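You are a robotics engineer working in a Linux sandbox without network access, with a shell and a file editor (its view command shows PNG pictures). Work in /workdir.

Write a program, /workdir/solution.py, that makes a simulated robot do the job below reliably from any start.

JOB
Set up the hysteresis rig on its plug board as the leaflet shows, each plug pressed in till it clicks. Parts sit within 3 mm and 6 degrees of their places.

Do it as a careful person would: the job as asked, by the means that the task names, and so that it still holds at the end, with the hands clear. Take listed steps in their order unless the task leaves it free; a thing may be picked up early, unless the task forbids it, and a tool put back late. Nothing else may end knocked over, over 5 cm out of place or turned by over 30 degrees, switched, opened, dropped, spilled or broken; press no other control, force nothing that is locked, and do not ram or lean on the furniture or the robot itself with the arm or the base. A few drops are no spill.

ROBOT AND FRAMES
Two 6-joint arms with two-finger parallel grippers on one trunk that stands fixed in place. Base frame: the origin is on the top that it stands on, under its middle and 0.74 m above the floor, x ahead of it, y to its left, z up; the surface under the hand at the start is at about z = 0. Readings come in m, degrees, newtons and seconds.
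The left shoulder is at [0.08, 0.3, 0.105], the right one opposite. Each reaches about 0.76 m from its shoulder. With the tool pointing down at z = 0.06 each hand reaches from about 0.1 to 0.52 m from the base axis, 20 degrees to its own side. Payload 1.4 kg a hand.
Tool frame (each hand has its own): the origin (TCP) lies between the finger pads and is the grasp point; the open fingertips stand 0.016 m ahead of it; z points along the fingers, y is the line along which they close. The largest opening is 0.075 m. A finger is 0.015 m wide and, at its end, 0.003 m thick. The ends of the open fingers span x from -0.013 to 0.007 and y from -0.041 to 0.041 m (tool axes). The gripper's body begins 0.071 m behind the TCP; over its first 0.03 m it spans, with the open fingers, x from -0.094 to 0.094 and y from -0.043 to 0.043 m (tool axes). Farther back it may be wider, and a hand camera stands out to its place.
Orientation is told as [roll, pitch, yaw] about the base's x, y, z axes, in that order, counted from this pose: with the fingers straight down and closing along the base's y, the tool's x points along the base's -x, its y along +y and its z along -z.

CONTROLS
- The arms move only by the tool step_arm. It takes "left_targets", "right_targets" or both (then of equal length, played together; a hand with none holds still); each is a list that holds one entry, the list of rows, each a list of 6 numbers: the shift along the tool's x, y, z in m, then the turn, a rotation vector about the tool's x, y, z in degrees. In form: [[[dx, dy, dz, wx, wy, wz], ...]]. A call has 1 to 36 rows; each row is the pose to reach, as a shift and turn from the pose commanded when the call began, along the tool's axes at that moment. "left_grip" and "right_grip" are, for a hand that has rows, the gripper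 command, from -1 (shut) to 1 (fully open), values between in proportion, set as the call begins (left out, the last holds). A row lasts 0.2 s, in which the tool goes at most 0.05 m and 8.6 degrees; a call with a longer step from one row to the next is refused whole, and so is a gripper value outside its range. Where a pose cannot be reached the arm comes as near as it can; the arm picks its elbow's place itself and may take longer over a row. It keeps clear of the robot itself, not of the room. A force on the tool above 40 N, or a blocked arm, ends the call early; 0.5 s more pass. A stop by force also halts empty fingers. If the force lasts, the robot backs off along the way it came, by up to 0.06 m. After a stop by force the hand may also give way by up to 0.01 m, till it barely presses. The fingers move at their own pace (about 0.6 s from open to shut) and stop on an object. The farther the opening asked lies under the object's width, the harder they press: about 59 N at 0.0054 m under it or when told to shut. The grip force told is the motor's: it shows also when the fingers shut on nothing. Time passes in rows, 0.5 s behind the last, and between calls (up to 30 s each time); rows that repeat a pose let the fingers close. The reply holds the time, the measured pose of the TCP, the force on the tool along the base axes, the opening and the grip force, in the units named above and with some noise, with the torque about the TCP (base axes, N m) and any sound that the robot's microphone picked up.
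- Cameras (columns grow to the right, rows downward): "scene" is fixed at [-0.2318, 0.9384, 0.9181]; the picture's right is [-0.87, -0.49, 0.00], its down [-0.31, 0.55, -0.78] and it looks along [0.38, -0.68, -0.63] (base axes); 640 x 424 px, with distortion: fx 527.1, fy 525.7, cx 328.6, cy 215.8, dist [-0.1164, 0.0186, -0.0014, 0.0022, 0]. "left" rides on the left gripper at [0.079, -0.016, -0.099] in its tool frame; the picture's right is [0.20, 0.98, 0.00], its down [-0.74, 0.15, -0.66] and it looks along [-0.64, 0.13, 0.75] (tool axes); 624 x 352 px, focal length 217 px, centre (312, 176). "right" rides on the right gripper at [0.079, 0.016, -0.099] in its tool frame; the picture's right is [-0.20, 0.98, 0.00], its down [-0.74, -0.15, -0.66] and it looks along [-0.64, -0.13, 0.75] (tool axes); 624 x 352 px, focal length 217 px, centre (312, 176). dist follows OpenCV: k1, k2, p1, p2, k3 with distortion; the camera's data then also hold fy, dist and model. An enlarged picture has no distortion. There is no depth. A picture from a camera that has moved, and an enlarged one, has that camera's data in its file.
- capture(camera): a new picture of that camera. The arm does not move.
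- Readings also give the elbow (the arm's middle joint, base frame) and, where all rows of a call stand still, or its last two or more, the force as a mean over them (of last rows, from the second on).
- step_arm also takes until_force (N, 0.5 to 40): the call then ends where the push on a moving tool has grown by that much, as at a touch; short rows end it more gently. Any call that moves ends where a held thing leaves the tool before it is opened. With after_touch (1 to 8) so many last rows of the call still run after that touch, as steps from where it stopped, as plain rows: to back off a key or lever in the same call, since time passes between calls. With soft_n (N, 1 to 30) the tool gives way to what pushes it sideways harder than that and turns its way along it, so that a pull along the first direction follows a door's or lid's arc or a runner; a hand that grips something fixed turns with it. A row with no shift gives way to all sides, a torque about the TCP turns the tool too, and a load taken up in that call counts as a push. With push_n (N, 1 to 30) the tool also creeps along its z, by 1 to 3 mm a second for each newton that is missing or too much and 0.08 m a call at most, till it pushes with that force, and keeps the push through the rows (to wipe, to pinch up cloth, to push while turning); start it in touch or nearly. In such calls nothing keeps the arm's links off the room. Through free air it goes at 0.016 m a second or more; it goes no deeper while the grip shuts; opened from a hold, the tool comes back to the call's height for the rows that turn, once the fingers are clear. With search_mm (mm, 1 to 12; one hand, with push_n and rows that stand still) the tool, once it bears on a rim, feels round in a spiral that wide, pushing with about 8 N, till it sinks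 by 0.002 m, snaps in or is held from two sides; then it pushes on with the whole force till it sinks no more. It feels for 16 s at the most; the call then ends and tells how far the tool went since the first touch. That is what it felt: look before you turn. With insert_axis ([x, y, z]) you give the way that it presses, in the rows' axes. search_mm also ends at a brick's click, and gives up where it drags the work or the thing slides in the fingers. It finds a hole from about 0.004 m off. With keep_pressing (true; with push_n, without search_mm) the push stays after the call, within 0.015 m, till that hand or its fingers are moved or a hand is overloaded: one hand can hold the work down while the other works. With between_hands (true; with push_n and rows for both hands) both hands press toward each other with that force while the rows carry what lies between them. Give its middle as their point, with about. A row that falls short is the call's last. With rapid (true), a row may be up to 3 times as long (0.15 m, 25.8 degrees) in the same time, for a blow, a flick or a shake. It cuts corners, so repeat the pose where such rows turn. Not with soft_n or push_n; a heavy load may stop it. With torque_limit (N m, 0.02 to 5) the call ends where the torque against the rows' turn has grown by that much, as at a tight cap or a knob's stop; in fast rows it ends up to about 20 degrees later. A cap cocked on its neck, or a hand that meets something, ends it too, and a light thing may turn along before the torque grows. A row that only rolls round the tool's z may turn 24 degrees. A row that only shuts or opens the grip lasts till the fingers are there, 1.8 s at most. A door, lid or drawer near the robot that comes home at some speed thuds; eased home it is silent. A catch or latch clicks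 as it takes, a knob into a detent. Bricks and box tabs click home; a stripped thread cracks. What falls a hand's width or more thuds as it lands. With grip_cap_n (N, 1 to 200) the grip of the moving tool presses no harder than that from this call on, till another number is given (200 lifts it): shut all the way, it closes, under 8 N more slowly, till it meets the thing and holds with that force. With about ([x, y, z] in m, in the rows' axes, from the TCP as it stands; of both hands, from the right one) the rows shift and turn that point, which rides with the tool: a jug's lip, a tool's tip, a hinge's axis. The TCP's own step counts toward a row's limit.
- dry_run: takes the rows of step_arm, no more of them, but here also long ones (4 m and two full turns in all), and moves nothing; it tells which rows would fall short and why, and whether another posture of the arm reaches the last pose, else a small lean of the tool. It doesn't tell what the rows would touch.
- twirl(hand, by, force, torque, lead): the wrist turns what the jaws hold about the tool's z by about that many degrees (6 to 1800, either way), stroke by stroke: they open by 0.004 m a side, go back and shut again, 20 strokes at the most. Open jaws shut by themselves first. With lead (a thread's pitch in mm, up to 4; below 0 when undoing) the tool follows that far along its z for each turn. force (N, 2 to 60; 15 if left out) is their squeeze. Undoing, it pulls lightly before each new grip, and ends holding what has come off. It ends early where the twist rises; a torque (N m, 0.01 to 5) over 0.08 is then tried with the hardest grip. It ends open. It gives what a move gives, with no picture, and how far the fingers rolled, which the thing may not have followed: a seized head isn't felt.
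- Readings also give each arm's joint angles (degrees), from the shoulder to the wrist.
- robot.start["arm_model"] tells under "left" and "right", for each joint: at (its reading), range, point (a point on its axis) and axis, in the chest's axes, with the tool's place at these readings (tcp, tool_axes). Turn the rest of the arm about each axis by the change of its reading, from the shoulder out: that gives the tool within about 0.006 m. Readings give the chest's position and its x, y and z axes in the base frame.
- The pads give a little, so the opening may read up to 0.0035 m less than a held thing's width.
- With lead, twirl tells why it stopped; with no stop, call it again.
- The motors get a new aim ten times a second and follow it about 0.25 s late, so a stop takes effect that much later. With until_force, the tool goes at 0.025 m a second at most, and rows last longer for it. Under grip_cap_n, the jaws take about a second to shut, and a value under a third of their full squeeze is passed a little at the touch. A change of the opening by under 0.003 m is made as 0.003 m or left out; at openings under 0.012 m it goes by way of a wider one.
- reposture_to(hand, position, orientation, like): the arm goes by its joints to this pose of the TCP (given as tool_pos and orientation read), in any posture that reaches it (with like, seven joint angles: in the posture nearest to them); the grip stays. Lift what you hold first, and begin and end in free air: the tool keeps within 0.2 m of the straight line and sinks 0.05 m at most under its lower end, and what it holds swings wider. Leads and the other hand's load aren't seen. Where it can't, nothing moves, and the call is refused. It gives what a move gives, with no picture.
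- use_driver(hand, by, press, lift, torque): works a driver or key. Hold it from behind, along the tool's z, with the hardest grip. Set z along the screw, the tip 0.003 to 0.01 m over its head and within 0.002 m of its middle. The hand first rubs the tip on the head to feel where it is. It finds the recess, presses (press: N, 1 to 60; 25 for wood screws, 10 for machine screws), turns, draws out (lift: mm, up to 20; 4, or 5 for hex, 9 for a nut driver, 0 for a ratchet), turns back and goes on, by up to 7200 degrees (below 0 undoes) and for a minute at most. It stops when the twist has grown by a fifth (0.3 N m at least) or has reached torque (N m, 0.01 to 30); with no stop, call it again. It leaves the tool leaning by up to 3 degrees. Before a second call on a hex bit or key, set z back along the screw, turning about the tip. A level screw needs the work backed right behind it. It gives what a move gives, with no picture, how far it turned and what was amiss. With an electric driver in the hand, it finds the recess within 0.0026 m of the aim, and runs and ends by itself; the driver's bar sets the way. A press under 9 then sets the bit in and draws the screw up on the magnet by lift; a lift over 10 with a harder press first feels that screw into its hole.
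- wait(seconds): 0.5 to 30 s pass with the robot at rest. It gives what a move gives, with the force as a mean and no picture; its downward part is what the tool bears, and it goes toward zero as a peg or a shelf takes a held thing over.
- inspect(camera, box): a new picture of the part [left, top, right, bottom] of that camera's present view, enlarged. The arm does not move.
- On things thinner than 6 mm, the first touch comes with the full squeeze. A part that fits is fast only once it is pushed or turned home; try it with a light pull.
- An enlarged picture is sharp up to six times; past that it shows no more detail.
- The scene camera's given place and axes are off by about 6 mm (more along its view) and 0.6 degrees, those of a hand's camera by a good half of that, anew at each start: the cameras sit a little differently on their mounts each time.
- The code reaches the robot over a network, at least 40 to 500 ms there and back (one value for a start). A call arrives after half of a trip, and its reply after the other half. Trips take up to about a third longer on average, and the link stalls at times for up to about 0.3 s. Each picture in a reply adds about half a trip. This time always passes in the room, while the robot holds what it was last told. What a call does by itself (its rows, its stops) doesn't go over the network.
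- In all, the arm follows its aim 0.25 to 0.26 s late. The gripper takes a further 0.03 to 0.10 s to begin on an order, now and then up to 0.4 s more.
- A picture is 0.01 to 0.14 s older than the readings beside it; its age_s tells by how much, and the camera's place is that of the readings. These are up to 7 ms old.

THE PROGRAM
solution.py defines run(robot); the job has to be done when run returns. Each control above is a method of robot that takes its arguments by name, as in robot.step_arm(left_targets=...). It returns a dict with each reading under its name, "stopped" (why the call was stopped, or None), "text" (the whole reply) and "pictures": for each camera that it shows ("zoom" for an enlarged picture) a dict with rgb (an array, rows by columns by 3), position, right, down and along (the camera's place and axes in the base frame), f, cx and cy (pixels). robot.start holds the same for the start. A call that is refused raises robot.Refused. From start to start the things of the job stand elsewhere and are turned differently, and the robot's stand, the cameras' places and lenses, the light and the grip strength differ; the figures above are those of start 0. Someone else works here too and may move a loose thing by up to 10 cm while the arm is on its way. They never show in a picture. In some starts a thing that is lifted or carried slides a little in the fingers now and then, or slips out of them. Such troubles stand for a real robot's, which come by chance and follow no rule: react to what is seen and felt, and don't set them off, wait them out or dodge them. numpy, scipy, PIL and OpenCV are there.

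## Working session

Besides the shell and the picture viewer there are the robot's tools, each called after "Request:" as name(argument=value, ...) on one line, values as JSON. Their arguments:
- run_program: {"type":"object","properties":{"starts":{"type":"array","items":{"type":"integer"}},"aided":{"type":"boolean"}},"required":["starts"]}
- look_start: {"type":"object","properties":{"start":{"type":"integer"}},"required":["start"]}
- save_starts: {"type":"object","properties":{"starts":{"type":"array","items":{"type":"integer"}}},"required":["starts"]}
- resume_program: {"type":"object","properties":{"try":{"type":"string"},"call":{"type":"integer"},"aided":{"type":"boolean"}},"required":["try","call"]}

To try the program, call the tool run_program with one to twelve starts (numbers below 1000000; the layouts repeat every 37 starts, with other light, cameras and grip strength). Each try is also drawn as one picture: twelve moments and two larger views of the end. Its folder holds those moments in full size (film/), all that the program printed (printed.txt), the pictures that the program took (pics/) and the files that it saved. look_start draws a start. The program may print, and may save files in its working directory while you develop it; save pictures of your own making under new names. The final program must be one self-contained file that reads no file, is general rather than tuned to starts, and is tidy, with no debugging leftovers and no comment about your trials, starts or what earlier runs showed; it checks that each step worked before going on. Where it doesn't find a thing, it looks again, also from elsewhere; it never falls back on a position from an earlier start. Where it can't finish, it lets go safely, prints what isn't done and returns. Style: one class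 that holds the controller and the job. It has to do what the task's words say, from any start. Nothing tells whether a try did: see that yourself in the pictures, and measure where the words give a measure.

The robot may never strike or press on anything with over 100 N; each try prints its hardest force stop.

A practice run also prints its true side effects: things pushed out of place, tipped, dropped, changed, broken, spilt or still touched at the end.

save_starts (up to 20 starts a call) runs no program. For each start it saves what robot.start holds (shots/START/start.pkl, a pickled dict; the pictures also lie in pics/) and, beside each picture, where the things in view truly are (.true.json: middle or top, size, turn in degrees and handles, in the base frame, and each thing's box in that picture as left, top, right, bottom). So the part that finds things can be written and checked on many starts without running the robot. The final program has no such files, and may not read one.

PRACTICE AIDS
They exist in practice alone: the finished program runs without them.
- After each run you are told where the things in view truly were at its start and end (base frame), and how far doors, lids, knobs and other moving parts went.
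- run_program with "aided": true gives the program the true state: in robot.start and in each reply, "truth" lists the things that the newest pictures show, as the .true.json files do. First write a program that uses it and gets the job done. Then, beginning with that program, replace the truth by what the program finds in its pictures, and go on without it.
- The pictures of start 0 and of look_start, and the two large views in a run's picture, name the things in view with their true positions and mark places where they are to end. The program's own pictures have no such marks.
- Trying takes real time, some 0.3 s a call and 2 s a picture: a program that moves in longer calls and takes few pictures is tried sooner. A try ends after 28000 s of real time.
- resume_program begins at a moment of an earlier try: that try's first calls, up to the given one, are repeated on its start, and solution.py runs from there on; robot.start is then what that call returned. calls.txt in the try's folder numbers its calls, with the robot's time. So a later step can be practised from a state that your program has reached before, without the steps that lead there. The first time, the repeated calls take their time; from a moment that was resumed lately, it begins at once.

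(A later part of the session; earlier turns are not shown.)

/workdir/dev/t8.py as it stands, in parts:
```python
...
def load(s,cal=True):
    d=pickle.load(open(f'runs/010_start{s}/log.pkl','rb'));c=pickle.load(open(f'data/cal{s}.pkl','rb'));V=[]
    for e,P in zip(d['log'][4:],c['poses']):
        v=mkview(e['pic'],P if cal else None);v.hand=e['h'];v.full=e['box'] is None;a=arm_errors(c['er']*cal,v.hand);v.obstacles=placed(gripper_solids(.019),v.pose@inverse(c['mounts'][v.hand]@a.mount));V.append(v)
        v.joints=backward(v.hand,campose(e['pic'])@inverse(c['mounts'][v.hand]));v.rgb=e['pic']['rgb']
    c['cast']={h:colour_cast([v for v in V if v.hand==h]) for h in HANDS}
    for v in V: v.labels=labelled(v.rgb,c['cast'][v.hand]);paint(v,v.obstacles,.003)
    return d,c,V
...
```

```bash
cd /workdir; cat src/b_shapes.py; cat src/e_find.py
```

```text
# ---------------------------------------------------------------- shapes

TABLE_COLOUR = np.array([0.86, 1.0, 0.945])
# Tones are redness, yellowness and brightness, once the camera's colour cast is taken out.
PALETTE = {"table": [(-0.14, -0.02, 0.78), (-0.14, -0.02, 0.55), (-0.15, 0, 0.36)],
           "white": [(0, 0.01, 1), (0, 0, 0.75), (0.01, 0.02, 0.56), (0.07, 0.13, 0.55)],
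           "dark": [(-0.01, -0.03, 0.15), (-0.03, -0.06, 0.38), (0.1, 0.2, 0.16), (-0.09, 0, 0.2), (0.04, 0.08, 0.27)],
           "wood": [(0.12, 0.26, 0.92), (0.17, 0.36, 0.85), (0.17, 0.36, 0.6), (0.16, 0.33, 0.4)],
           "yellow": [(0.1, 0.6, 0.85), (0.14, 0.9, 0.8), (0.2, 1.3, 0.6), (0.12, 0.8, 0.45), (0.22, 1.1, 0.45)],
           "orange": [(0.45, 0.55, 0.9), (0.58, 0.8, 0.85), (0.67, 1, 0.6), (0.56, 0.75, 0.5), (0.38, 0.53, 0.5),
                      (0.42, 0.5, 0.25)],
           "green": [(-0.4, 0.05, 0.7), (-0.65, 0.1, 0.5), (-0.45, 0.27, 0.3), (-0.4, 0.1, 0.35)],
           "red": [(0.6, 0.28, 0.85), (0.85, 0.47, 0.75), (1, 0.6, 0.55), (0.72, 0.42, 0.4)],
           "blue": [(-0.22, -0.45, 0.8), (-0.4, -0.75, 0.75), (-0.3, -0.6, 0.35)]}
LABEL = {name: index for index, name in enumerate([*PALETTE, "unseen", "metal", "paper"])}
CORNERS = np.array(list(itertools.product((-1, 1), repeat=3)), float)
OUTLINE, CREASE, DARK_INSIDE, DARK_LINE = range(4)


def convex(points):
    """A convex solid as its corners and outward planes."""
    points = np.array(points, float)
    return Record(corners=points, planes=np.unique(ConvexHull(points).equations.round(6), axis=0))


def placed(solids, pose):
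    back = inverse(pose)
    return [Record(corners=carry(pose, s.corners), planes=s.planes @ back) for s in solids]


def clearance(points, solids):
    """How far each point lies outside of the nearest solid (a lower bound, negative inside)."""
    result = np.full(points.shape[:-1], 1.0)
    low, high = points.reshape(-1, 3).min(0) - 0.03, points.reshape(-1, 3).max(0) + 0.03
    for solid in solids:
        a, b = solid.corners.min(0), solid.corners.max(0)
        if (a > high).any() or (b < low).any():
            continue
        near = ((points > a - 0.03) & (points < b + 0.03)).all(-1)
        result[near] = np.minimum(result[near], (points[near] @ solid.planes[:, :3].T + solid.planes[:, 3]).max(-1))
    return result


def hidden(eye, points, solids, margin=0.0, short=0.0):
    """Which points cannot be seen from the eye; the solids grow by margin and the sight lines stop short."""
    result = np.zeros(len(points), bool)
    rays = points - eye
    length = np.linalg.norm(rays, axis=1)
    rays = rays / length[:, None]
    for solid in solids:
        middle = solid.corners.mean(0)
        radius = np.linalg.norm(solid.corners - middle, axis=1).max() + 2 * max(margin, 0)
        along = rays @ (middle - eye)
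        near = np.flatnonzero(((middle - eye) @ (middle - eye) - along ** 2 < radius ** 2)
                              & (along - radius < length) & ~result)
        if len(near):
            height = solid.planes[:, :3] @ eye + solid.planes[:, 3] - margin
            slope = rays[near] @ solid.planes[:, :3].T + 1e-12
            enter = np.where(slope < 0, -height / slope, 0.004).max(1)
            leave = np.where(slope > 0, -height / slope, 9).min(1)
            result[near] = enter < np.minimum(leave, length[near] - short)
    return result


def stroke(path, kind, step=4.0):
    """Marks along a printed line or colour border; the dark side of a border is on the left."""
    marks = []
    for a, b in zip(np.array(path[:-1], float), np.array(path[1:], float)):
        count = max(1, round(np.linalg.norm(b - a) / step))
        marks += [np.r_[(a + (b - a) * (i + 0.5) / count) * MM, unit(b - a), kind] for i in range(count)]
    return marks


def dot(x, y, z, radius):
    return [np.r_[np.array([x + radius * np.cos(a), y + radius * np.sin(a), z]) * MM, -np.sin(a), np.cos(a), 0, DARK_INSIDE]
            for a in np.arange(8) * np.pi / 4]


def spread_out(points, count):
    """The indices of so many of the points, as far from one another as can be."""
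    chosen, distance = [], np.full(len(points), 9.0)
    for _ in range(count):
        chosen.append(distance.argmax())
        distance = np.minimum(distance, np.linalg.norm(points - points[chosen[-1]], axis=1))
    return np.array(chosen)


def build(blocks, marks=(), step=2.5, probed_above=-99):
    """A shape from blocks (x0, x1, y0, y1, z0, z1, edge radius, colour) and marks printed on faces that look up."""
    spans = np.sort(np.array([b[:6] for b in blocks], float).reshape(-1, 3, 2), axis=2) * MM
    middles, halves = spans.mean(2), (spans[..., 1] - spans[..., 0]) / 2
    solids = [convex(m + h * CORNERS) for m, h in zip(middles, halves)]
    edges, colours = [], []
    for middle, half, block in zip(middles, halves, blocks):
        radius = block[6] * MM
        for axis, s, t in itertools.product(range(3), (-1, 1), (-1, 1)):
            along, a, b = np.eye(3)[axis], s * np.eye(3)[(axis + 1) % 3], t * np.eye(3)[(axis + 2) % 3]
            length = 2 * (half[axis] - radius)
            count = round(length / (step * MM))
            for i in range(count):
                point = middle + (a + b) * half + along * length * ((i + 0.5) / count - 0.5)
                probes = point + 0.2 * MM * np.array([a - b, b - a, a + b])
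                if (abs(probes[:, None] - middles) < halves).all(2).any():
                    continue
                edges.append(np.r_[point - (a + b) * radius, along, a, b, radius])
                colours.append(LABEL[block[7]])
    edges, colours = np.array(edges), np.array(colours)
    outward = edges[:, 6:9] + edges[:, 9:12]
    skin = edges[:, :3] + outward * edges[:, 12:]
    plain = colours == colours[0]
    probes = np.flatnonzero(plain & (skin[:, 2] > probed_above * MM))
    probes = probes[spread_out(skin[probes], 36)]
    return Record(solids=solids, edges=edges, colours=colours, marks=np.array(marks).reshape(-1, 7), skin=skin,
                  outline=np.concatenate([skin[spread_out(skin, 70)]] + [s.corners for s in solids]),
                  inner=skin[probes] - outward[probes] * 1.5 * MM, outer=skin[probes] + outward[probes] * 3.5 * MM,
                  half=np.ptp(skin[plain], axis=0) / 2, middle=(skin[plain].min(0) + skin[plain].max(0)) / 2)


BOARD_TOP, BLOCK_TOP, TRAY_TOP = 26, 20, 8
SOCKETS = {"link": [(-92, 40), (92, 40), (-60, -52), (0, -52), (60, -52)],
           "white": [(-140, 40)], "yellow": [(-120, -52)], "orange": [(140, 40)], "green": [(120, -52)]}
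COILS = {"red": -34, "blue": 34}
CRADLE_Y = 40
BLOCK_SOCKETS = list(itertools.product((-52, 0, 52), (-66, 0, 66)))


def board_shape():
    z = BOARD_TOP
    blocks = [(-165, 165, -95, 95, 10, z, 0, "white")]
    wires = [[(-116, -61.5), (-64, -61.5)], [(-56, -61.5), (-4, -61.5)], [(4, -42.5), (56, -42.5)], [(64, -61.5), (116, -61.5)]]
    marks = []
    for s in (-1, 1):
        blocks += [(s * 44.7, s * 49.5, 24.5, 55.5, z, 38, 0, "dark"), (s * 14, s * 44.7, 24.5, 29.3, z, 38, 0, "dark"),
                   (s * 14, s * 44.7, 50.7, 55.5, z, 38, 0, "dark")]
        wires += [[(s * x, y) for x, y in wire] for wire in (
            [(140, 54), (140, 72), (157, 72), (157, -15), (120, -15), (120, -38)], [(88, 49.5), (56, 49.5)],
            [(136, 30.5), (96, 30.5)], [(34, 18), (34, -5), (60, -5), (60, -38)])]
    for wire in wires:
        marks += stroke([(x, y, z) for x, y in wire], DARK_LINE)
    for x, y in sum(SOCKETS.values(), []):
        marks += dot(x, y - 9.5, z, 2.1) + dot(x, y + 9.5, z, 2.1)
    return build(blocks, marks, step=5)


def block_shape():
    marks = [m for x, y in BLOCK_SOCKETS for d in (-9.5, 9.5) for m in dot(x, y + d, BLOCK_TOP, 2.3)]
    return build([(-85, 85, -105, 105, 0, BLOCK_TOP, 1, "wood")], marks, step=5)


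def plug_shape(colour):
    pins = [(-2, 2, y - 2, y + 2, -14, 0, 1.9, "metal") for y in (-9.5, 9.5)]
    bar = [(-1.15, 1.15, -10.8, 10.8, 27.8, 28.05, 0, "white")] if colour == "dark" else []
    return build([(-8.87, 8.87, -17.9, 17.9, 0, 27.8, 2.3, colour)] + pins + bar, step=2)


def coil_shape(colour):
    blocks = []
    for z0, z1, outer, tint in ((-20, -16.6, 21.5, colour), (-16.6, 16.6, 20.3, "metal"), (16.6, 20, 21.5, colour)):
        for s in (-1, 1):
            blocks += [(-outer, outer, s * 10.6, s * outer, z0, z1, 0, tint), (s * 10.6, s * outer, -10.6, 10.6, z0, z1, 0, tint)]
    return build(blocks, probed_above=19)


def core_shape():
    return build([(-44, 44, -10, 10, 0, 20, 0.4, "dark")] + [(s * 24, s * 44, -10, 10, 20, 70, 0.4, "dark") for s in (-1, 1)])


def yoke_shape():
    blocks = [(-44, 44, -10, 10, 0, 20, 0.4, "dark")]
    for s in (-1, 1):
        blocks += [(s * 44, s * 47.8, -13.8, 13.8, -7, 12, 0.7, "dark")]
        blocks += [(s * 26, s * 44, t * 10, t * 13.8, -7, 12, 0.7, "dark") for t in (-1, 1)]
    return build(blocks)


def leaflet_shape():
    lines = [[(x, -145, 0), (x, 118, 0)] for x in (-103, -2, 100)] + [[(-203, y, 0), (200, y, 0)] for y in (-13.5, 118.5)]
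    marks = [mark for line in lines for mark in stroke(line, DARK_LINE, 12)]
    return build([(-212, 212, -152.5, 152.5, -4, 0, 0, "white")], marks, step=8)


SHAPES = {"board": board_shape(), "leaflet": leaflet_shape(), "block": block_shape(),
          "tray": build([(-85, 85, -105, 105, 0, TRAY_TOP, 2.8, "wood")], step=5),
          "link": plug_shape("dark"), "core": core_shape(), "yoke": yoke_shape(),
          **{colour: plug_shape(colour) for colour in ("white", "yellow", "orange", "green")},
          **{colour: coil_shape(colour) for colour in ("red", "blue")}}


def finger_solids(side):
    """A finger whose pad lies at y = 0, from its cross-sections (z, back edge, thickness)."""
    sections = ((16, -5, 3), (-14, -32, 8), (-38, -57, 17.5), (-53, -94, 23), (-69, -94, 25))
    return [convex([np.array([x, side * y, z]) * MM for z, back, thick in pair for x in (back, 7) for y in (0, thick)])
            for pair in zip(sections, sections[1:])]


def cuboid(x0, x1, y0, y1, z0, z1):
    return convex(np.array(list(itertools.product((x0, x1), (y0, y1), (z0, z1)))) * MM)


# The trunk, and the foot and the base of each arm.
FIXTURES = [cuboid(-120, 45, -50, 50, 0, 400), *(cuboid(20, 100, y - 102, y + 102, 0, 20) for y in (-300, 300)),
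            *(cuboid(15, 110, y - 50, y + 50, 0, 150) for y in (-300, 300))]
FINGERS = {side: finger_solids(side) for side in (-1, 1)}
PALM = [cuboid(-94, 7, -43, 43, -90, -60), cuboid(-94, -14, -29, 29, -195, -90)]
CAMERA_PLACE = {hand: np.array([79.05, -16.4 * s, -99.45]) * MM for hand, s in SIDE.items()}
CAMERA = {hand: [cuboid(68, 97, -16 * s - 14, -16 * s + 14, -123, -94)] for hand, s in SIDE.items()}
STALK = {hand: [cuboid(-14, 68, -8 * s - 12, -8 * s + 12, -124, -104)] for hand, s in SIDE.items()}


def gripper_solids(width):
    return placed(FINGERS[-1], shift(y=-width / 2)) + placed(FINGERS[1], shift(y=width / 2)) + PALM


# ---------------------------------------------------------------- finding things

CELL = 0.004
SURE, DOUBTFUL = 0.47, 0.2
CERTAIN = 10  # The credit that settles at which end of a plug its pins are.
PART_COUNTS = {"core": 1, "yoke": 1, "red": 1, "blue": 1, "orange": 1, "yellow": 1, "green": 1, "white": 1, "link": 5}
LEVELS = (0.009, 0.02, 0.032, 0.044)
FLOOR_PLAN = np.moveaxis(np.mgrid[0.06:0.62:CELL, -0.66:0.66:CELL], 0, -1)
# White things beside the white board draw the first guess at its place aside.
NUDGES = sorted(itertools.product((0, -0.03, 0.03, -0.06, 0.06), (0, -0.03, 0.03)), key=np.linalg.norm)
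CRADLE = cuboid(-55, 55, CRADLE_Y - 20, CRADLE_Y + 20, 0, 50)  # Its dark walls are easily taken for a plug.
UPRIGHTS = np.array([np.eye(4), turn(1, 180), turn(1, 90), turn(1, -90), turn(0, 90), turn(0, -90)])


def tally(views, points, solids=(), paper=()):
    """How much the views see of each colour at each point; white that may be the paper behind it is kept apart."""
    counts = np.zeros((len(points), len(LABEL)), np.float32)
    for view in views:
        eye = view.pose[:3, 3]
        pixels, depth = project(view, carry(inverse(view.pose), points))
        label = labels_at(view, pixels)
        seen = np.flatnonzero((label != LABEL["unseen"]) & (depth > 0.05) & (depth < 0.7))
        seen = seen[~hidden(eye, points[seen], solids)]
        white = seen[label[seen] == LABEL["white"]]
        label[white[hidden(eye, 3 * points[white] - 2 * eye, paper, 4 * MM)]] = LABEL["paper"]
        counts[seen, label[seen]] += np.minimum(view.f / depth[seen] / 1200, 1)
    return counts


def slab_guesses(views, name, planes, yaws):
    """The likeliest places of a flat, plain rectangle whose top lies in one of the planes, best first."""
    cell, half, top = 0.007, SHAPES[name].half[:2], SHAPES[name].solids[0].corners[:, 2].max()
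    grid = np.moveaxis(np.mgrid[-0.75:0.75:cell, -0.75:0.75:cell, 0:1], 0, -1)[:, :, 0]
    patch = np.moveaxis(np.mgrid[-40:41, -40:41, 0:1], 0, -1)[:, :, 0] * cell
    guesses = []
    for plane in planes:
        counts = tally(views, carry(plane, grid.reshape(-1, 3)))
        evidence = (counts[:, SHAPES[name].colours[0]] - counts[:, LABEL["table"]]) / (counts.sum(1) + 0.2)
        for yaw in yaws:
            beyond = (abs(carry(turn(2, -yaw), patch)[..., :2]) - half).max(2)
            template = np.where(beyond < 0, 1.0, -1.5 * (beyond < 0.028)) / (beyond < 0).sum()
            score = cv2.filter2D(evidence.reshape(grid.shape[:2]), -1, template, borderType=cv2.BORDER_CONSTANT)
            if name == "leaflet":
                score[:, abs(grid[0, :, 1]) > 0.01] = -9
            for i, j in np.argwhere((score == cv2.dilate(score, np.ones((15, 15)))) & (score > 0.2)):
                guesses.append((score[i, j], plane @ shift(*grid[i, j]) @ turn(2, yaw) @ shift(z=-top)))
    kept = []
    for _, pose in sorted(guesses, key=lambda guess: -guess[0]):
        if pose[0, 3] < (0.75 if name == "leaflet" else 0.5) and all(apart(pose, other)[0] > 0.12 for other in kept):
            kept.append(pose)
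    return kept


def solids_of(slabs, parts):
    return ([solid for name, pose in slabs.items() for solid in placed(SHAPES[name].solids, pose)]
            + [solid for part in parts for solid in placed(SHAPES[part.kind].solids, part.pose)])


def colour_map(views, slabs, parts):
    """For every cell of the table at a few heights: the share of the views that see each colour, and how little is seen."""
    paper = placed(SHAPES["board"].solids[:1], slabs["board"]) + placed(SHAPES["leaflet"].solids, slabs["leaflet"])
    points = np.concatenate([np.c_[FLOOR_PLAN.reshape(-1, 2), np.full(FLOOR_PLAN.size // 2, z)] for z in LEVELS])
    counts = tally(views, points, solids_of(slabs, parts), paper)
    total = counts.sum(1, keepdims=True) + 0.25
    shares = counts / total
    shares[:, LABEL["white"]] = counts[:, LABEL["white"]] / (total[:, 0] - 0.8 * counts[:, LABEL["paper"]])
    x, _, z = carry(inverse(slabs["leaflet"]), points).T
    free = ((abs(x) > 0.23) | (z > -0.015)) & (clearance(points, FIXTURES) > 0)
    unseen = (free & (clearance(points, solids_of(slabs, parts)) > 0)) / total[:, 0].astype(float) ** 2
    return Record(points=points, shares=shares * free[:, None], unseen=unseen / unseen.sum())


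def spots(colours, kind, taken):
    """The places where the colours suggest a part of this kind, likeliest first."""
    share = colours.shares[:, SHAPES[kind].colours[0]].copy()
    likely = np.flatnonzero(share > 0.2)
    if len(likely):
        share[likely[clearance(colours.points[likely], taken) < 4 * MM]] = 0
    share = share.reshape(len(LEVELS), *FLOOR_PLAN.shape[:2])
    size = SHAPES[kind].half.max() / CELL
    plan = np.minimum(share.max(0) / 0.8, 1) ** 3
    inner, outer = cv2.GaussianBlur(plan, (0, 0), 0.55 * size), cv2.GaussianBlur(plan, (0, 0), 1.6 * size)
    score = inner - 1.3 * outer
    found = []
    for i, j in np.argwhere((score == cv2.dilate(score, np.ones((7, 7)))) & (score > 0.04)):
        column = share[:, max(i - 3, 0):i + 4, max(j - 3, 0):j + 4].sum((1, 2)) ** 4
        found.append((score[i, j], np.r_[FLOOR_PLAN[i, j], column @ LEVELS / (column.sum() + 1e-9)]))
    return [spot for _, spot in sorted(found, key=lambda entry: -entry[0])]


def best_views(views, point, solids, count):
    """The sharpest views of a point, each from another side."""
    ranked = []
    for view in views:
        pixel, depth = project(view, carry(inverse(view.pose), point[None]))
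        if (0.06 < depth[0] < 0.7 and in_picture(view, pixel, 0.012 * view.f / depth[0])[0]
                and labels_at(view, pixel)[0] != LABEL["unseen"]
                and not hidden(view.pose[:3, 3], point[None], solids, 0, 0.012)[0]):
            ranked.append((view.f / depth[0], view))
    chosen = []
    for _, view in sorted(ranked, key=lambda entry: -entry[0]):
        if all(np.linalg.norm(view.pose[:3, 3] - other.pose[:3, 3]) > 0.01 for other in chosen):
            chosen.append(view)
    return chosen[:count]


def ground_height(points, slabs):
    """The height of what lies under each point; the slabs' sides are taken as steep slopes."""
    height = np.zeros(points.shape[:-1])
    for name, top in (("tray", TRAY_TOP), ("block", BLOCK_TOP), ("board", BOARD_TOP)):
        inside = (SHAPES[name].half[:2] - abs(carry(inverse(slabs[name]), points)[..., :2])).min(-1)
        height = np.maximum(height, np.minimum(2 * (inside - 1.5 * MM), top * MM))
    return height


def plug_seats(slabs):
    """The poses of plugs pressed into the block's sockets and into the board's, each with the slab's name."""
    return [(name, slabs[name] @ shift(x * MM, y * MM, top * MM))
            for name, top, sockets in (("block", BLOCK_TOP, BLOCK_SOCKETS), ("board", BOARD_TOP, sum(SOCKETS.values(), [])))
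            for x, y in sockets]


def unsteadiness(shape, pose, solids):
    """By how many millimetres a loose part in this pose would float, cut into something or overhang its support."""
    points = carry(pose, shape.skin)
    gaps = np.minimum(clearance(points, solids), points[:, 2])
    touching = points[gaps < max(gaps.min(), 0) + 2.5 * MM] - carry(pose, shape.middle[None])
    overhanging = -(touching @ turn(2, np.arange(0, 360, 15))[:, :3, 0].T).max(0).min()
    return (max(abs(gaps.min()) - 1.5 * MM, 0) + max(overhanging - 2 * MM, 0)) / MM


def lookalikes(kind, pose):
    """Other poses in which the part fills much the same space."""
    middle = SHAPES[kind].middle
    turns = [turn(0, 180)] + [turn(0, 90), turn(0, -90)] * (kind in SOCKETS)
    if kind == "core":
        turns += [turn(1, 90), turn(1, -90)]
    return [pose @ shift(*middle) @ change @ shift(*-middle) for change in turns]


def weigh_ends(view, plug, pose, obstacles):
    """Adds to a plug's credit how much better it explains the view in this pose than turned end for end."""
    if plug.kind in SOCKETS and plug.credit < CERTAIN:
        shape = SHAPES[plug.kind]
        fits = [fit([lit_for(view, shape)], shape, trial, stiffness(0.3, 0.5), (1.5, 1), obstacles)
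                for trial in (pose, lookalikes(plug.kind, pose)[0])]
        own, other = (found.score * (found.count + 5) - 0.3 * found.count for found in fits)
        plug.credit += np.clip(own - other, -4.5, 4.5)


def recognise(views, kind, spot, slabs, solids, rng, hints=()):
    """The pose near this spot in which a part of this kind explains the pictures best, or None."""
    shape = SHAPES[kind]
    views = [lit_for(view, shape) for view in best_views(views, spot, solids, 6)]
    if len(views) < 2:
        return None
    near = [s for s in solids if clearance(spot[None], [s])[0] < 0.05 or kind not in SOCKETS]
    own = np.isin(np.arange(len(LABEL)), [shape.colours[0], LABEL["unseen"]])
    on_white = kind == "white" and ground_height(spot[None], slabs)[0] > (BOARD_TOP - 1) * MM
    distances = []
    for view in views:
        size = 2 * round(0.002 * view.f / np.linalg.norm(view.pose[:3, 3] - spot)) + 1
        inside = cv2.morphologyEx(own[view.labels].astype(np.uint8), cv2.MORPH_CLOSE, np.ones((size, size), np.uint8))
        distances.append(np.pad(cv2.distanceTransform(1 - inside, cv2.DIST_L2, 3)[1:-1, 1:-1], 1))

    def mismatch(poses):
        """How badly the part would match the patch of its colour in the pictures: about 0 at best."""
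        inner, outer, costs = carry(poses, shape.inner), carry(poses, shape.outer), []
        for view, distance in zip(views, distances):
            beyond = []
            for points in (inner, outer):
                pixels, depth = project(view, carry(inverse(view.pose), points))
                beyond.append(np.clip((sample(distance, pixels) - 1) * depth / view.f / (3 * MM), 0, 1))
            out = beyond[0] > 0.25
            beyond[0][out] = np.where(hidden(view.pose[:3, 3], inner[out], near), 0.25, beyond[0][out])
            costs.append(beyond[0].mean(1) + (0.05 if on_white else 0.6) * np.maximum(0.55 - beyond[1].mean(1), -0.05))
        return np.mean(np.sort(costs, axis=0)[:max(2, len(views) - 1)], axis=0)

    def scattered(poses, millimetres, yaw, tilt):
        """The poses shaken by about so much, and set down on the ground."""
        change = turn(2, rng.normal(0, yaw, len(poses)))
        for axis in (0, 1):
            change = change @ turn(axis, rng.normal(0, tilt, len(poses)) * (rng.random(len(poses)) < 0.5))
        middles = carry(poses, shape.middle[None])[:, 0]
        poses = change @ poses
        poses[:, :3, 3] += middles + rng.normal(0, millimetres * MM, middles.shape) - carry(poses, shape.middle[None])[:, 0]
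        points = carry(poses, shape.outline)
        poses[:, 2, 3] += (ground_height(points, slabs) - points[..., 2]).max(1)
        return poses

    def distinct(poses, count):
        kept, outlines = [], []
        for pose in poses[np.argsort(mismatch(poses))[:400]]:
            outline = carry(pose, shape.outline)
            gaps = (np.linalg.norm(outline[::4, None] - other, axis=2).min(1).max() for other in outlines)
            if len(kept) < count and all(gap > 9 * MM for gap in gaps):
                kept.append(pose)
                outlines.append(outline)
        return np.array(kept)

    def tried(pose):
        found = fit(views, shape, pose, stiffness(3, 6), (4, 2.5, 1.5, 1), solids, stiffness(0.5, 0.3))
        misfit = mismatch(found.pose[None])[0] + min(unsteadiness(shape, found.pose, solids) / 25, 0.3)
        cradled = kind != "core" and clearance(carry(inverse(slabs["board"]) @ found.pose, shape.middle[None]), [CRADLE])[0] < 0
        found.kind, found.on, found.merit, found.credit = kind, None, found.score - misfit - 0.25 * cradled, 0
        found.evidence = (found.merit - 0.15) * found.count ** 0.5
        return found

    count = 2400
    tilts = rng.normal(0, np.where(np.arange(count) % 2, 3, 35))
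    starts = (shift(*spot) @ turn(2, rng.uniform(0, 360, count)) @ turn(0, tilts) @ turn(2, 90 * rng.integers(0, 2, count))
              @ UPRIGHTS[rng.integers(0, 6, count)] @ shift(*-shape.middle))
    spread = 4 if kind in SOCKETS else 9
    poses = distinct(scattered(starts, spread, 0, 0), 12)
    for size, count in ((1, 8), (0.5, 5)):
        poses = distinct(np.r_[poses, scattered(np.repeat(poses, 60, 0), size * spread * 0.6, size * 12, size * 12)], count)
    best = max(map(tried, [*poses, *hints]), key=lambda trial: trial.evidence)
    others = [best.pose] + lookalikes(kind, best.pose) if best.merit > 0 else []
    return max([best, *map(tried, others)], key=lambda trial: trial.evidence)


def seated_plug(views, name, seat, solids):
    """The plug that the pictures show in this socket, or None."""
    inside = carry(seat, np.mgrid[-4:5:8, -12:13:6, 16:25:8].reshape(3, -1).T * MM)
    counts = tally(views, inside, solids).sum(0)
    kind = max(SOCKETS, key=lambda kind: counts[SHAPES[kind].colours[0]])
    if counts[SHAPES[kind].colours[0]] < 0.3 * counts.sum():
        return None
    views = best_views(views, inside.mean(0), solids, 6)
    found = fit(views, SHAPES[kind], seat, stiffness(0.4, 0.7), (3, 2, 1), solids, stiffness(0.7, 0.3))
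    found.kind, found.on, found.merit, found.credit = kind, name, found.score + 0.1, CERTAIN
    return found if found.score > 0.42 else None


def find_parts(views, colours, slabs, known, former, rng):
    """The parts that the pictures show besides the known ones; they are sought first where they formerly were."""
    def lacking(kind):
        return PART_COUNTS[kind] - sum(thing.kind == kind for thing in known + sure)

    def is_new(thing, others):
        return all(np.linalg.norm(middle_of(thing) - middle_of(other)) > 0.017 for other in known + others)

    def likeliest():
        """The sure things, and the best of the doubtful ones as far as some are lacking."""
        chosen = list(sure)
        for thing in sorted(doubtful, key=lambda thing: -thing.merit):
            if sum(other.kind == thing.kind for other in known + chosen) < PART_COUNTS[thing.kind] and is_new(thing, chosen):
                chosen.append(thing)
        return chosen

    def solids_for(kind):
        return solids_of(slabs, known + [thing for thing in likeliest() if thing.kind != kind or thing.merit > SURE])

    def seek(kind, spot, hints=()):
        thing = recognise(views, kind, spot, slabs, solids_for(kind), rng, hints) if lacking(kind) > 0 else None
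        if thing and thing.merit > DOUBTFUL and is_new(thing, sure):
            (sure if thing.merit > SURE else doubtful).append(thing)

    sure, doubtful = [], []
    for name, seat in plug_seats(slabs):
        if all(apart(seat, thing.pose)[0] > 0.02 for thing in known):
            plug = seated_plug(views, name, seat, solids_of(slabs, known + sure))
            if plug and lacking(plug.kind) > 0:
                sure.append(plug)
    for old in former:
        if is_new(old, sure):
            seek(old.kind, middle_of(old), [old.pose])
    for attempt, kind in itertools.product(range(3), PART_COUNTS):
        for spot in spots(colours, kind, solids_for(kind))[:lacking(kind) + 3 + attempt] if lacking(kind) > 0 else ():
            seek(kind, spot)
    return likeliest()


def middle_of(thing):
    return carry(thing.pose, SHAPES[thing.kind].middle[None])[0]


def settled(kind, pose, slabs):
    """The pose set level on the ground if it nearly is; a coil counts as upright whichever end is up."""
    shape = SHAPES[kind]
    if kind in COILS and pose[2, 2] < -0.7:
        pose = pose @ turn(0, 180)
    axis = abs(pose[2, :3]).argmax()
    lean = np.cross(pose[2, :3], np.eye(3)[axis] * np.sign(pose[2, axis]))
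    righting = pose_of(np.r_[0, 0, 0, -unit(lean) * np.arcsin(np.linalg.norm(lean))])
    level = pose @ shift(*shape.middle) @ righting @ shift(*-shape.middle)
    points = carry(level, shape.outline)
    lowest = points[points[:, 2] < points[:, 2].min() + 2 * MM]
    ground = ground_height(lowest, slabs)
    rise = np.median(ground) - points[:, 2].min()
    if np.linalg.norm(lean) > 0.14 or abs(rise) > 4 * MM or (abs(ground - np.median(ground)) > MM).mean() > 0.2:
        return pose
    return shift(z=rise) @ level
```

```bash
cd /workdir; ls runs/051_start396373; cat runs/051_start396373/printed.txt; sed -n '460,560p' runs/051_start396373/calls.txt | cut -c1-200
```

```text
calls.txt
film
film.png
pics
printed.txt
solution.py
Looking again: the fuse plug is not where it was
Looking again: the red coil is not where it was
Looking again: there is no free way
Looking again: the arm fell short
Looking again: the arm fell short
Looking again: the arm fell short
Looking again: the arm fell short
Looking again: the arm fell short
Looking again: the arm fell short
Looking again: the arm fell short
Looking again: the arm fell short
Looking again: the arm fell short
Looking again: the arm fell short
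Looking again: the arm fell short
Not in place: ferrite core, red coil, blue coil, ferrite yoke
460 830.5 s step_arm
461 832.5 s step_arm
462 833.8 s step_arm
463 834.9 s step_arm
464 836.1 s step_arm
465 837.8 s step_arm
466 838.0 s inspect
467 844.3 s step_arm
468 850.6 s step_arm
469 850.8 s inspect
470 852.9 s step_arm
471 853.1 s inspect
472 854.9 s step_arm
473 856.4 s step_arm
474 856.6 s inspect
475 858.9 s step_arm
476 860.5 s step_arm
477 860.7 s inspect
478 877.0 s step_arm
479 877.2 s inspect
480 879.7 s step_arm
481 881.0 s step_arm
482 882.2 s step_arm
483 883.3 s step_arm
484 885.0 s step_arm
485 890.2 s step_arm
486 895.8 s step_arm
487 896.0 s inspect
488 897.7 s step_arm
489 898.0 s inspect
490 899.5 s step_arm
491 901.0 s step_arm
492 901.3 s inspect
493 903.6 s step_arm
494 905.1 s step_arm
495 905.3 s inspect
496 910.6 s step_arm
497 910.9 s inspect
498 914.0 s step_arm
499 914.2 s inspect
500 917.3 s step_arm
501 917.5 s inspect
502 920.9 s step_arm
503 922.2 s step_arm
504 924.2 s step_arm
505 926.5 s step_arm
506 928.4 s step_arm
507 930.8 s step_arm
508 932.5 s step_arm
509 934.1 s step_arm
510 935.6 s step_arm
511 937.1 s step_arm
512 938.7 s step_arm
513 939.8 s step_arm
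514 941.0 s step_arm
515 942.7 s step_arm
516 943.0 s inspect
517 957.1 s step_arm
518 962.6 s step_arm
519 962.8 s inspect
520 964.5 s step_arm
521 964.8 s inspect
522 966.4 s step_arm
523 967.9 s step_arm
524 968.1 s inspect
525 970.5 s step_arm
526 972.4 s step_arm
527 972.6 s inspect
528 974.9 s step_arm
529 975.2 s inspect
530 978.4 s step_arm
531 978.6 s inspect
532 981.9 s step_arm
533 982.2 s inspect
534 985.4 s step_arm
535 986.7 s step_arm
536 988.6 s step_arm
537 990.9 s step_arm
538 992.8 s step_arm
539 995.2 s step_arm
540 997.1 s step_arm
541 998.6 s step_arm
542 1000.2 s step_arm
543 1001.7 s step_arm
544 1003.3 s step_arm
545 1004.4 s step_arm
546 1005.6 s step_arm
547 1007.3 s step_arm
548 1007.5 s inspect
549 1013.8 s step_arm
550 1016.0 s step_arm
551 1016.2 s inspect
552 1016.5 s inspect
553 1016.9 s capture
554 1021.2 s step_arm
555 1021.4 s inspect
556 1021.7 s inspect
557 1022.1 s capture
558 1024.7 s step_arm
559 1025.0 s inspect
560 1025.3 s inspect
```

```bash
cd /workdir; ls runs/051_start396373/film; cat dev/strip.py; ls runs/051_start396373/pics | sed -n '1,5p'; ls runs/051_start396373/pics | wc -l
```

```text
00_0s.png
01_51s.png
02_88s.png
03_202s.png
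04_356s.png
05_490s.png
06_748s.png
07_975s.png
08_1204s.png
09_1484s.png
10_1734s.png
11_2031s.png
# strip.py RUN t0 t1 [every]: the pictures of a run between two times, as a contact sheet
import sys,glob,os,cv2,numpy as np
d='/workdir/runs/'+sys.argv[1];t0,t1=float(sys.argv[2]),float(sys.argv[3]);ev=int(sys.argv[4]) if len(sys.argv)>4 else 1
calls=[l.split() for l in open(d+'/calls.txt')]
shots=[(int(c[0]),float(c[1])) for c in calls if c[3] in('inspect','capture')]
files=sorted((f for f in glob.glob(d+'/pics/*.png') if not os.path.basename(f).startswith('000')),key=lambda f:int(os.path.basename(f).split('_')[0]))
ims=[]
for (c,t),f in list(zip(shots[::-1],files[::-1]))[::-1]:
    if t0<=t<=t1:
        im=cv2.resize(cv2.imread(f),(312,176),interpolation=cv2.INTER_AREA);cv2.putText(im,f'{t:.0f}s c{c} {os.path.basename(f)[:4]}',(3,14),0,.5,(0,0,255),2);ims.append(im)
ims=ims[::ev];print(len(shots),len(files),len(ims));ims+=[ims[0]*0]*(-len(ims)%6)
cv2.imwrite('/workdir/viz/strip.png',np.vstack([np.hstack(ims[i:i+6]) for i in range(0,len(ims),6)]))
000_left.json
000_left.png
000_right.json
000_right.png
000_scene.json
1498
```

View /workdir/runs/051_start396373/film.png

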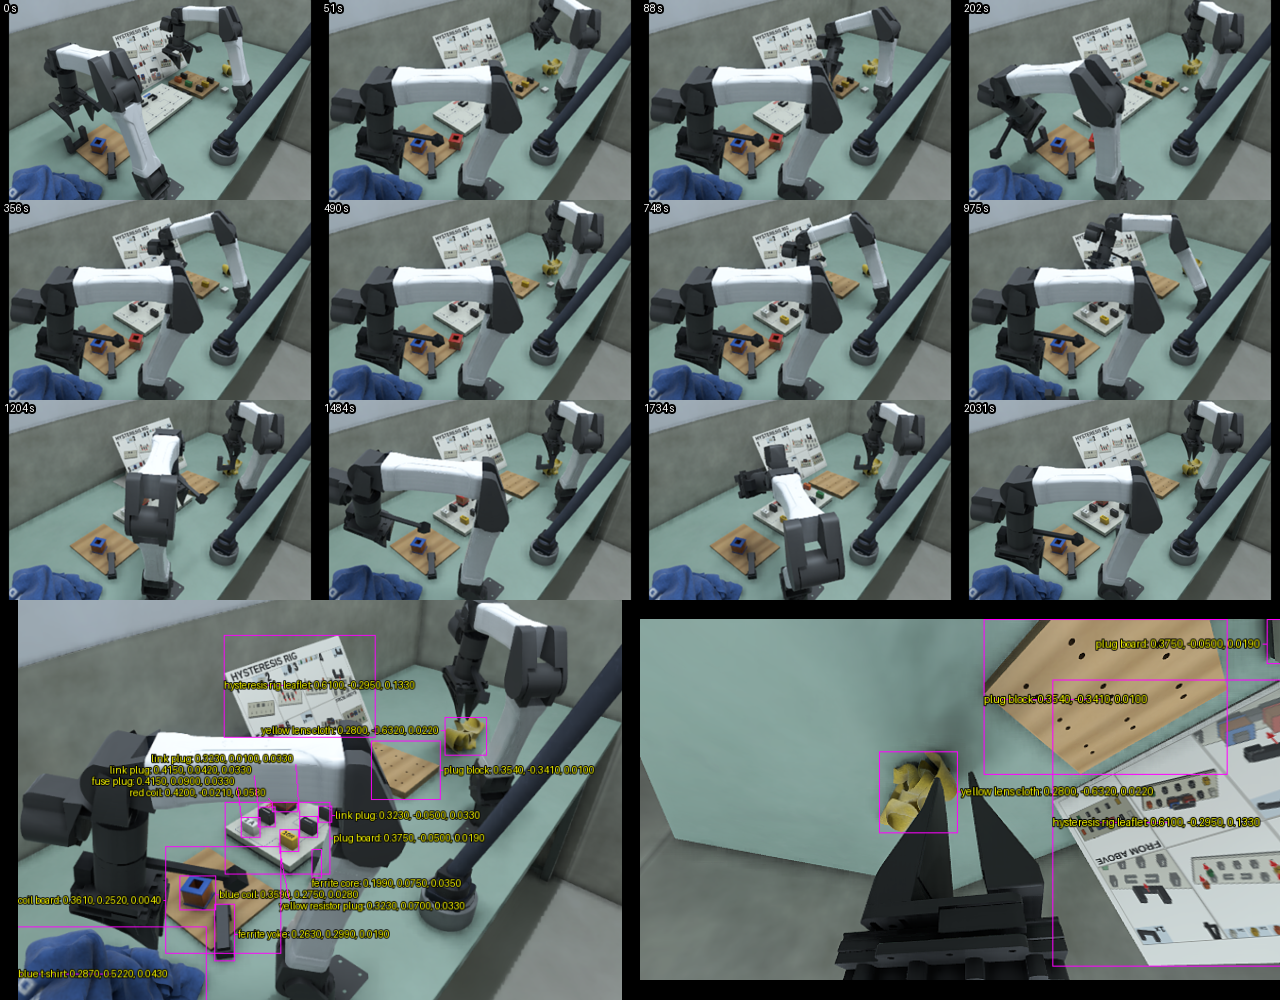

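```bash
cd /workdir; export OMP_NUM_THREADS=1; python dev/strip.py 051_start396373 795 1015
```

```text
746 746 29
```

View /workdir/viz/strip.png

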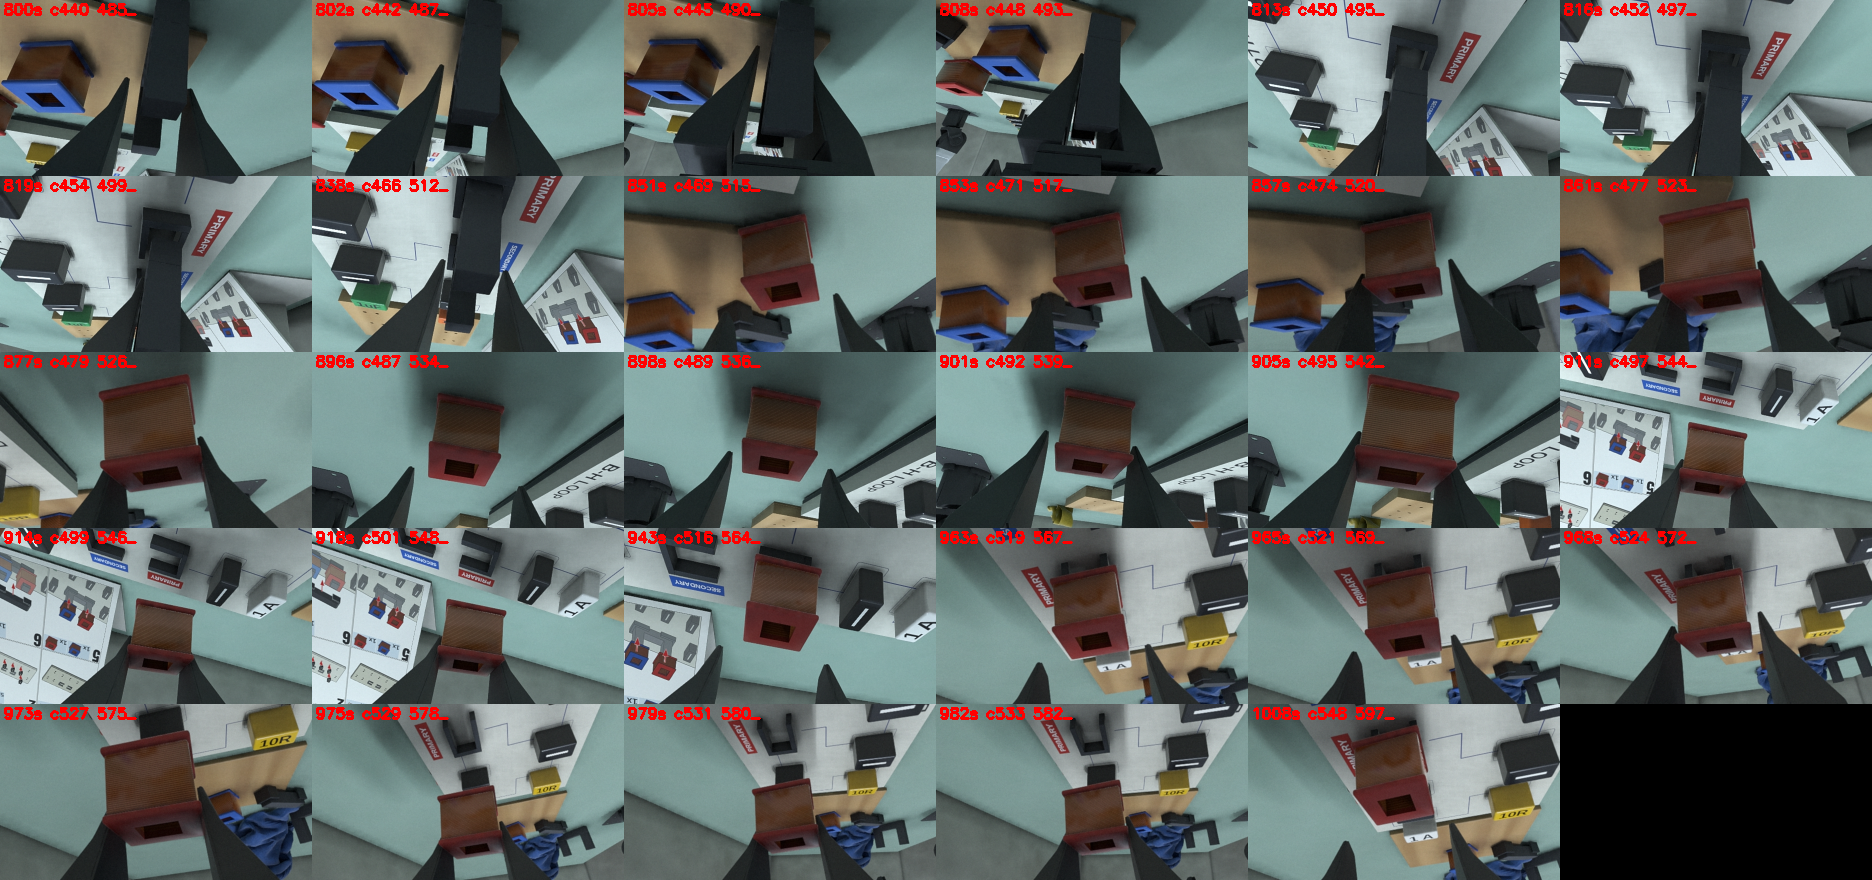

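```bash
cd /workdir; export OMP_NUM_THREADS=1; python - <<'E'
import cv2,glob,json,numpy as np
d='runs/051_start396373/pics/'
ims=[]
for n in (512,515,526,534,578,597):
    f=glob.glob(d+f'{n}_*.png')[0];j=json.load(open(f[:-4]+'.json'))
    print(f,{k:np.round(j[k],3).tolist() if k in('position','along') else j[k] for k in j if k in('position','along','f','camera')})
    ims.append(cv2.resize(cv2.imread(f),(936,528)))
cv2.imwrite('viz/f.png',np.vstack([np.hstack(ims[i:i+2]) for i in (0,2,4)]))
E
python dev/strip.py 051_start396373 1010 1260 3
```

```text
runs/051_start396373/pics/512_zoom.png {'position': [0.404, 0.088, 0.157], 'along': [0.122, -0.864, -0.488], 'f': 461.2}
runs/051_start396373/pics/515_zoom.png {'position': [0.328, 0.029, 0.132], 'along': [-0.318, 0.89, -0.328], 'f': 525.7}
runs/051_start396373/pics/526_zoom.png {'position': [0.199, -0.174, 0.114], 'along': [-0.058, 0.94, -0.338], 'f': 538.4}
runs/051_start396373/pics/534_zoom.png {'position': [0.16, 0.105, 0.127], 'along': [0.286, -0.877, -0.386], 'f': 496.8}
runs/051_start396373/pics/578_zoom.png {'position': [0.402, -0.143, 0.196], 'along': [0.118, 0.935, -0.334], 'f': 348.1}
runs/051_start396373/pics/597_zoom.png {'position': [0.406, -0.164, 0.165], 'along': [0.124, 0.94, -0.317], 'f': 511.6}
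746 746 35
```

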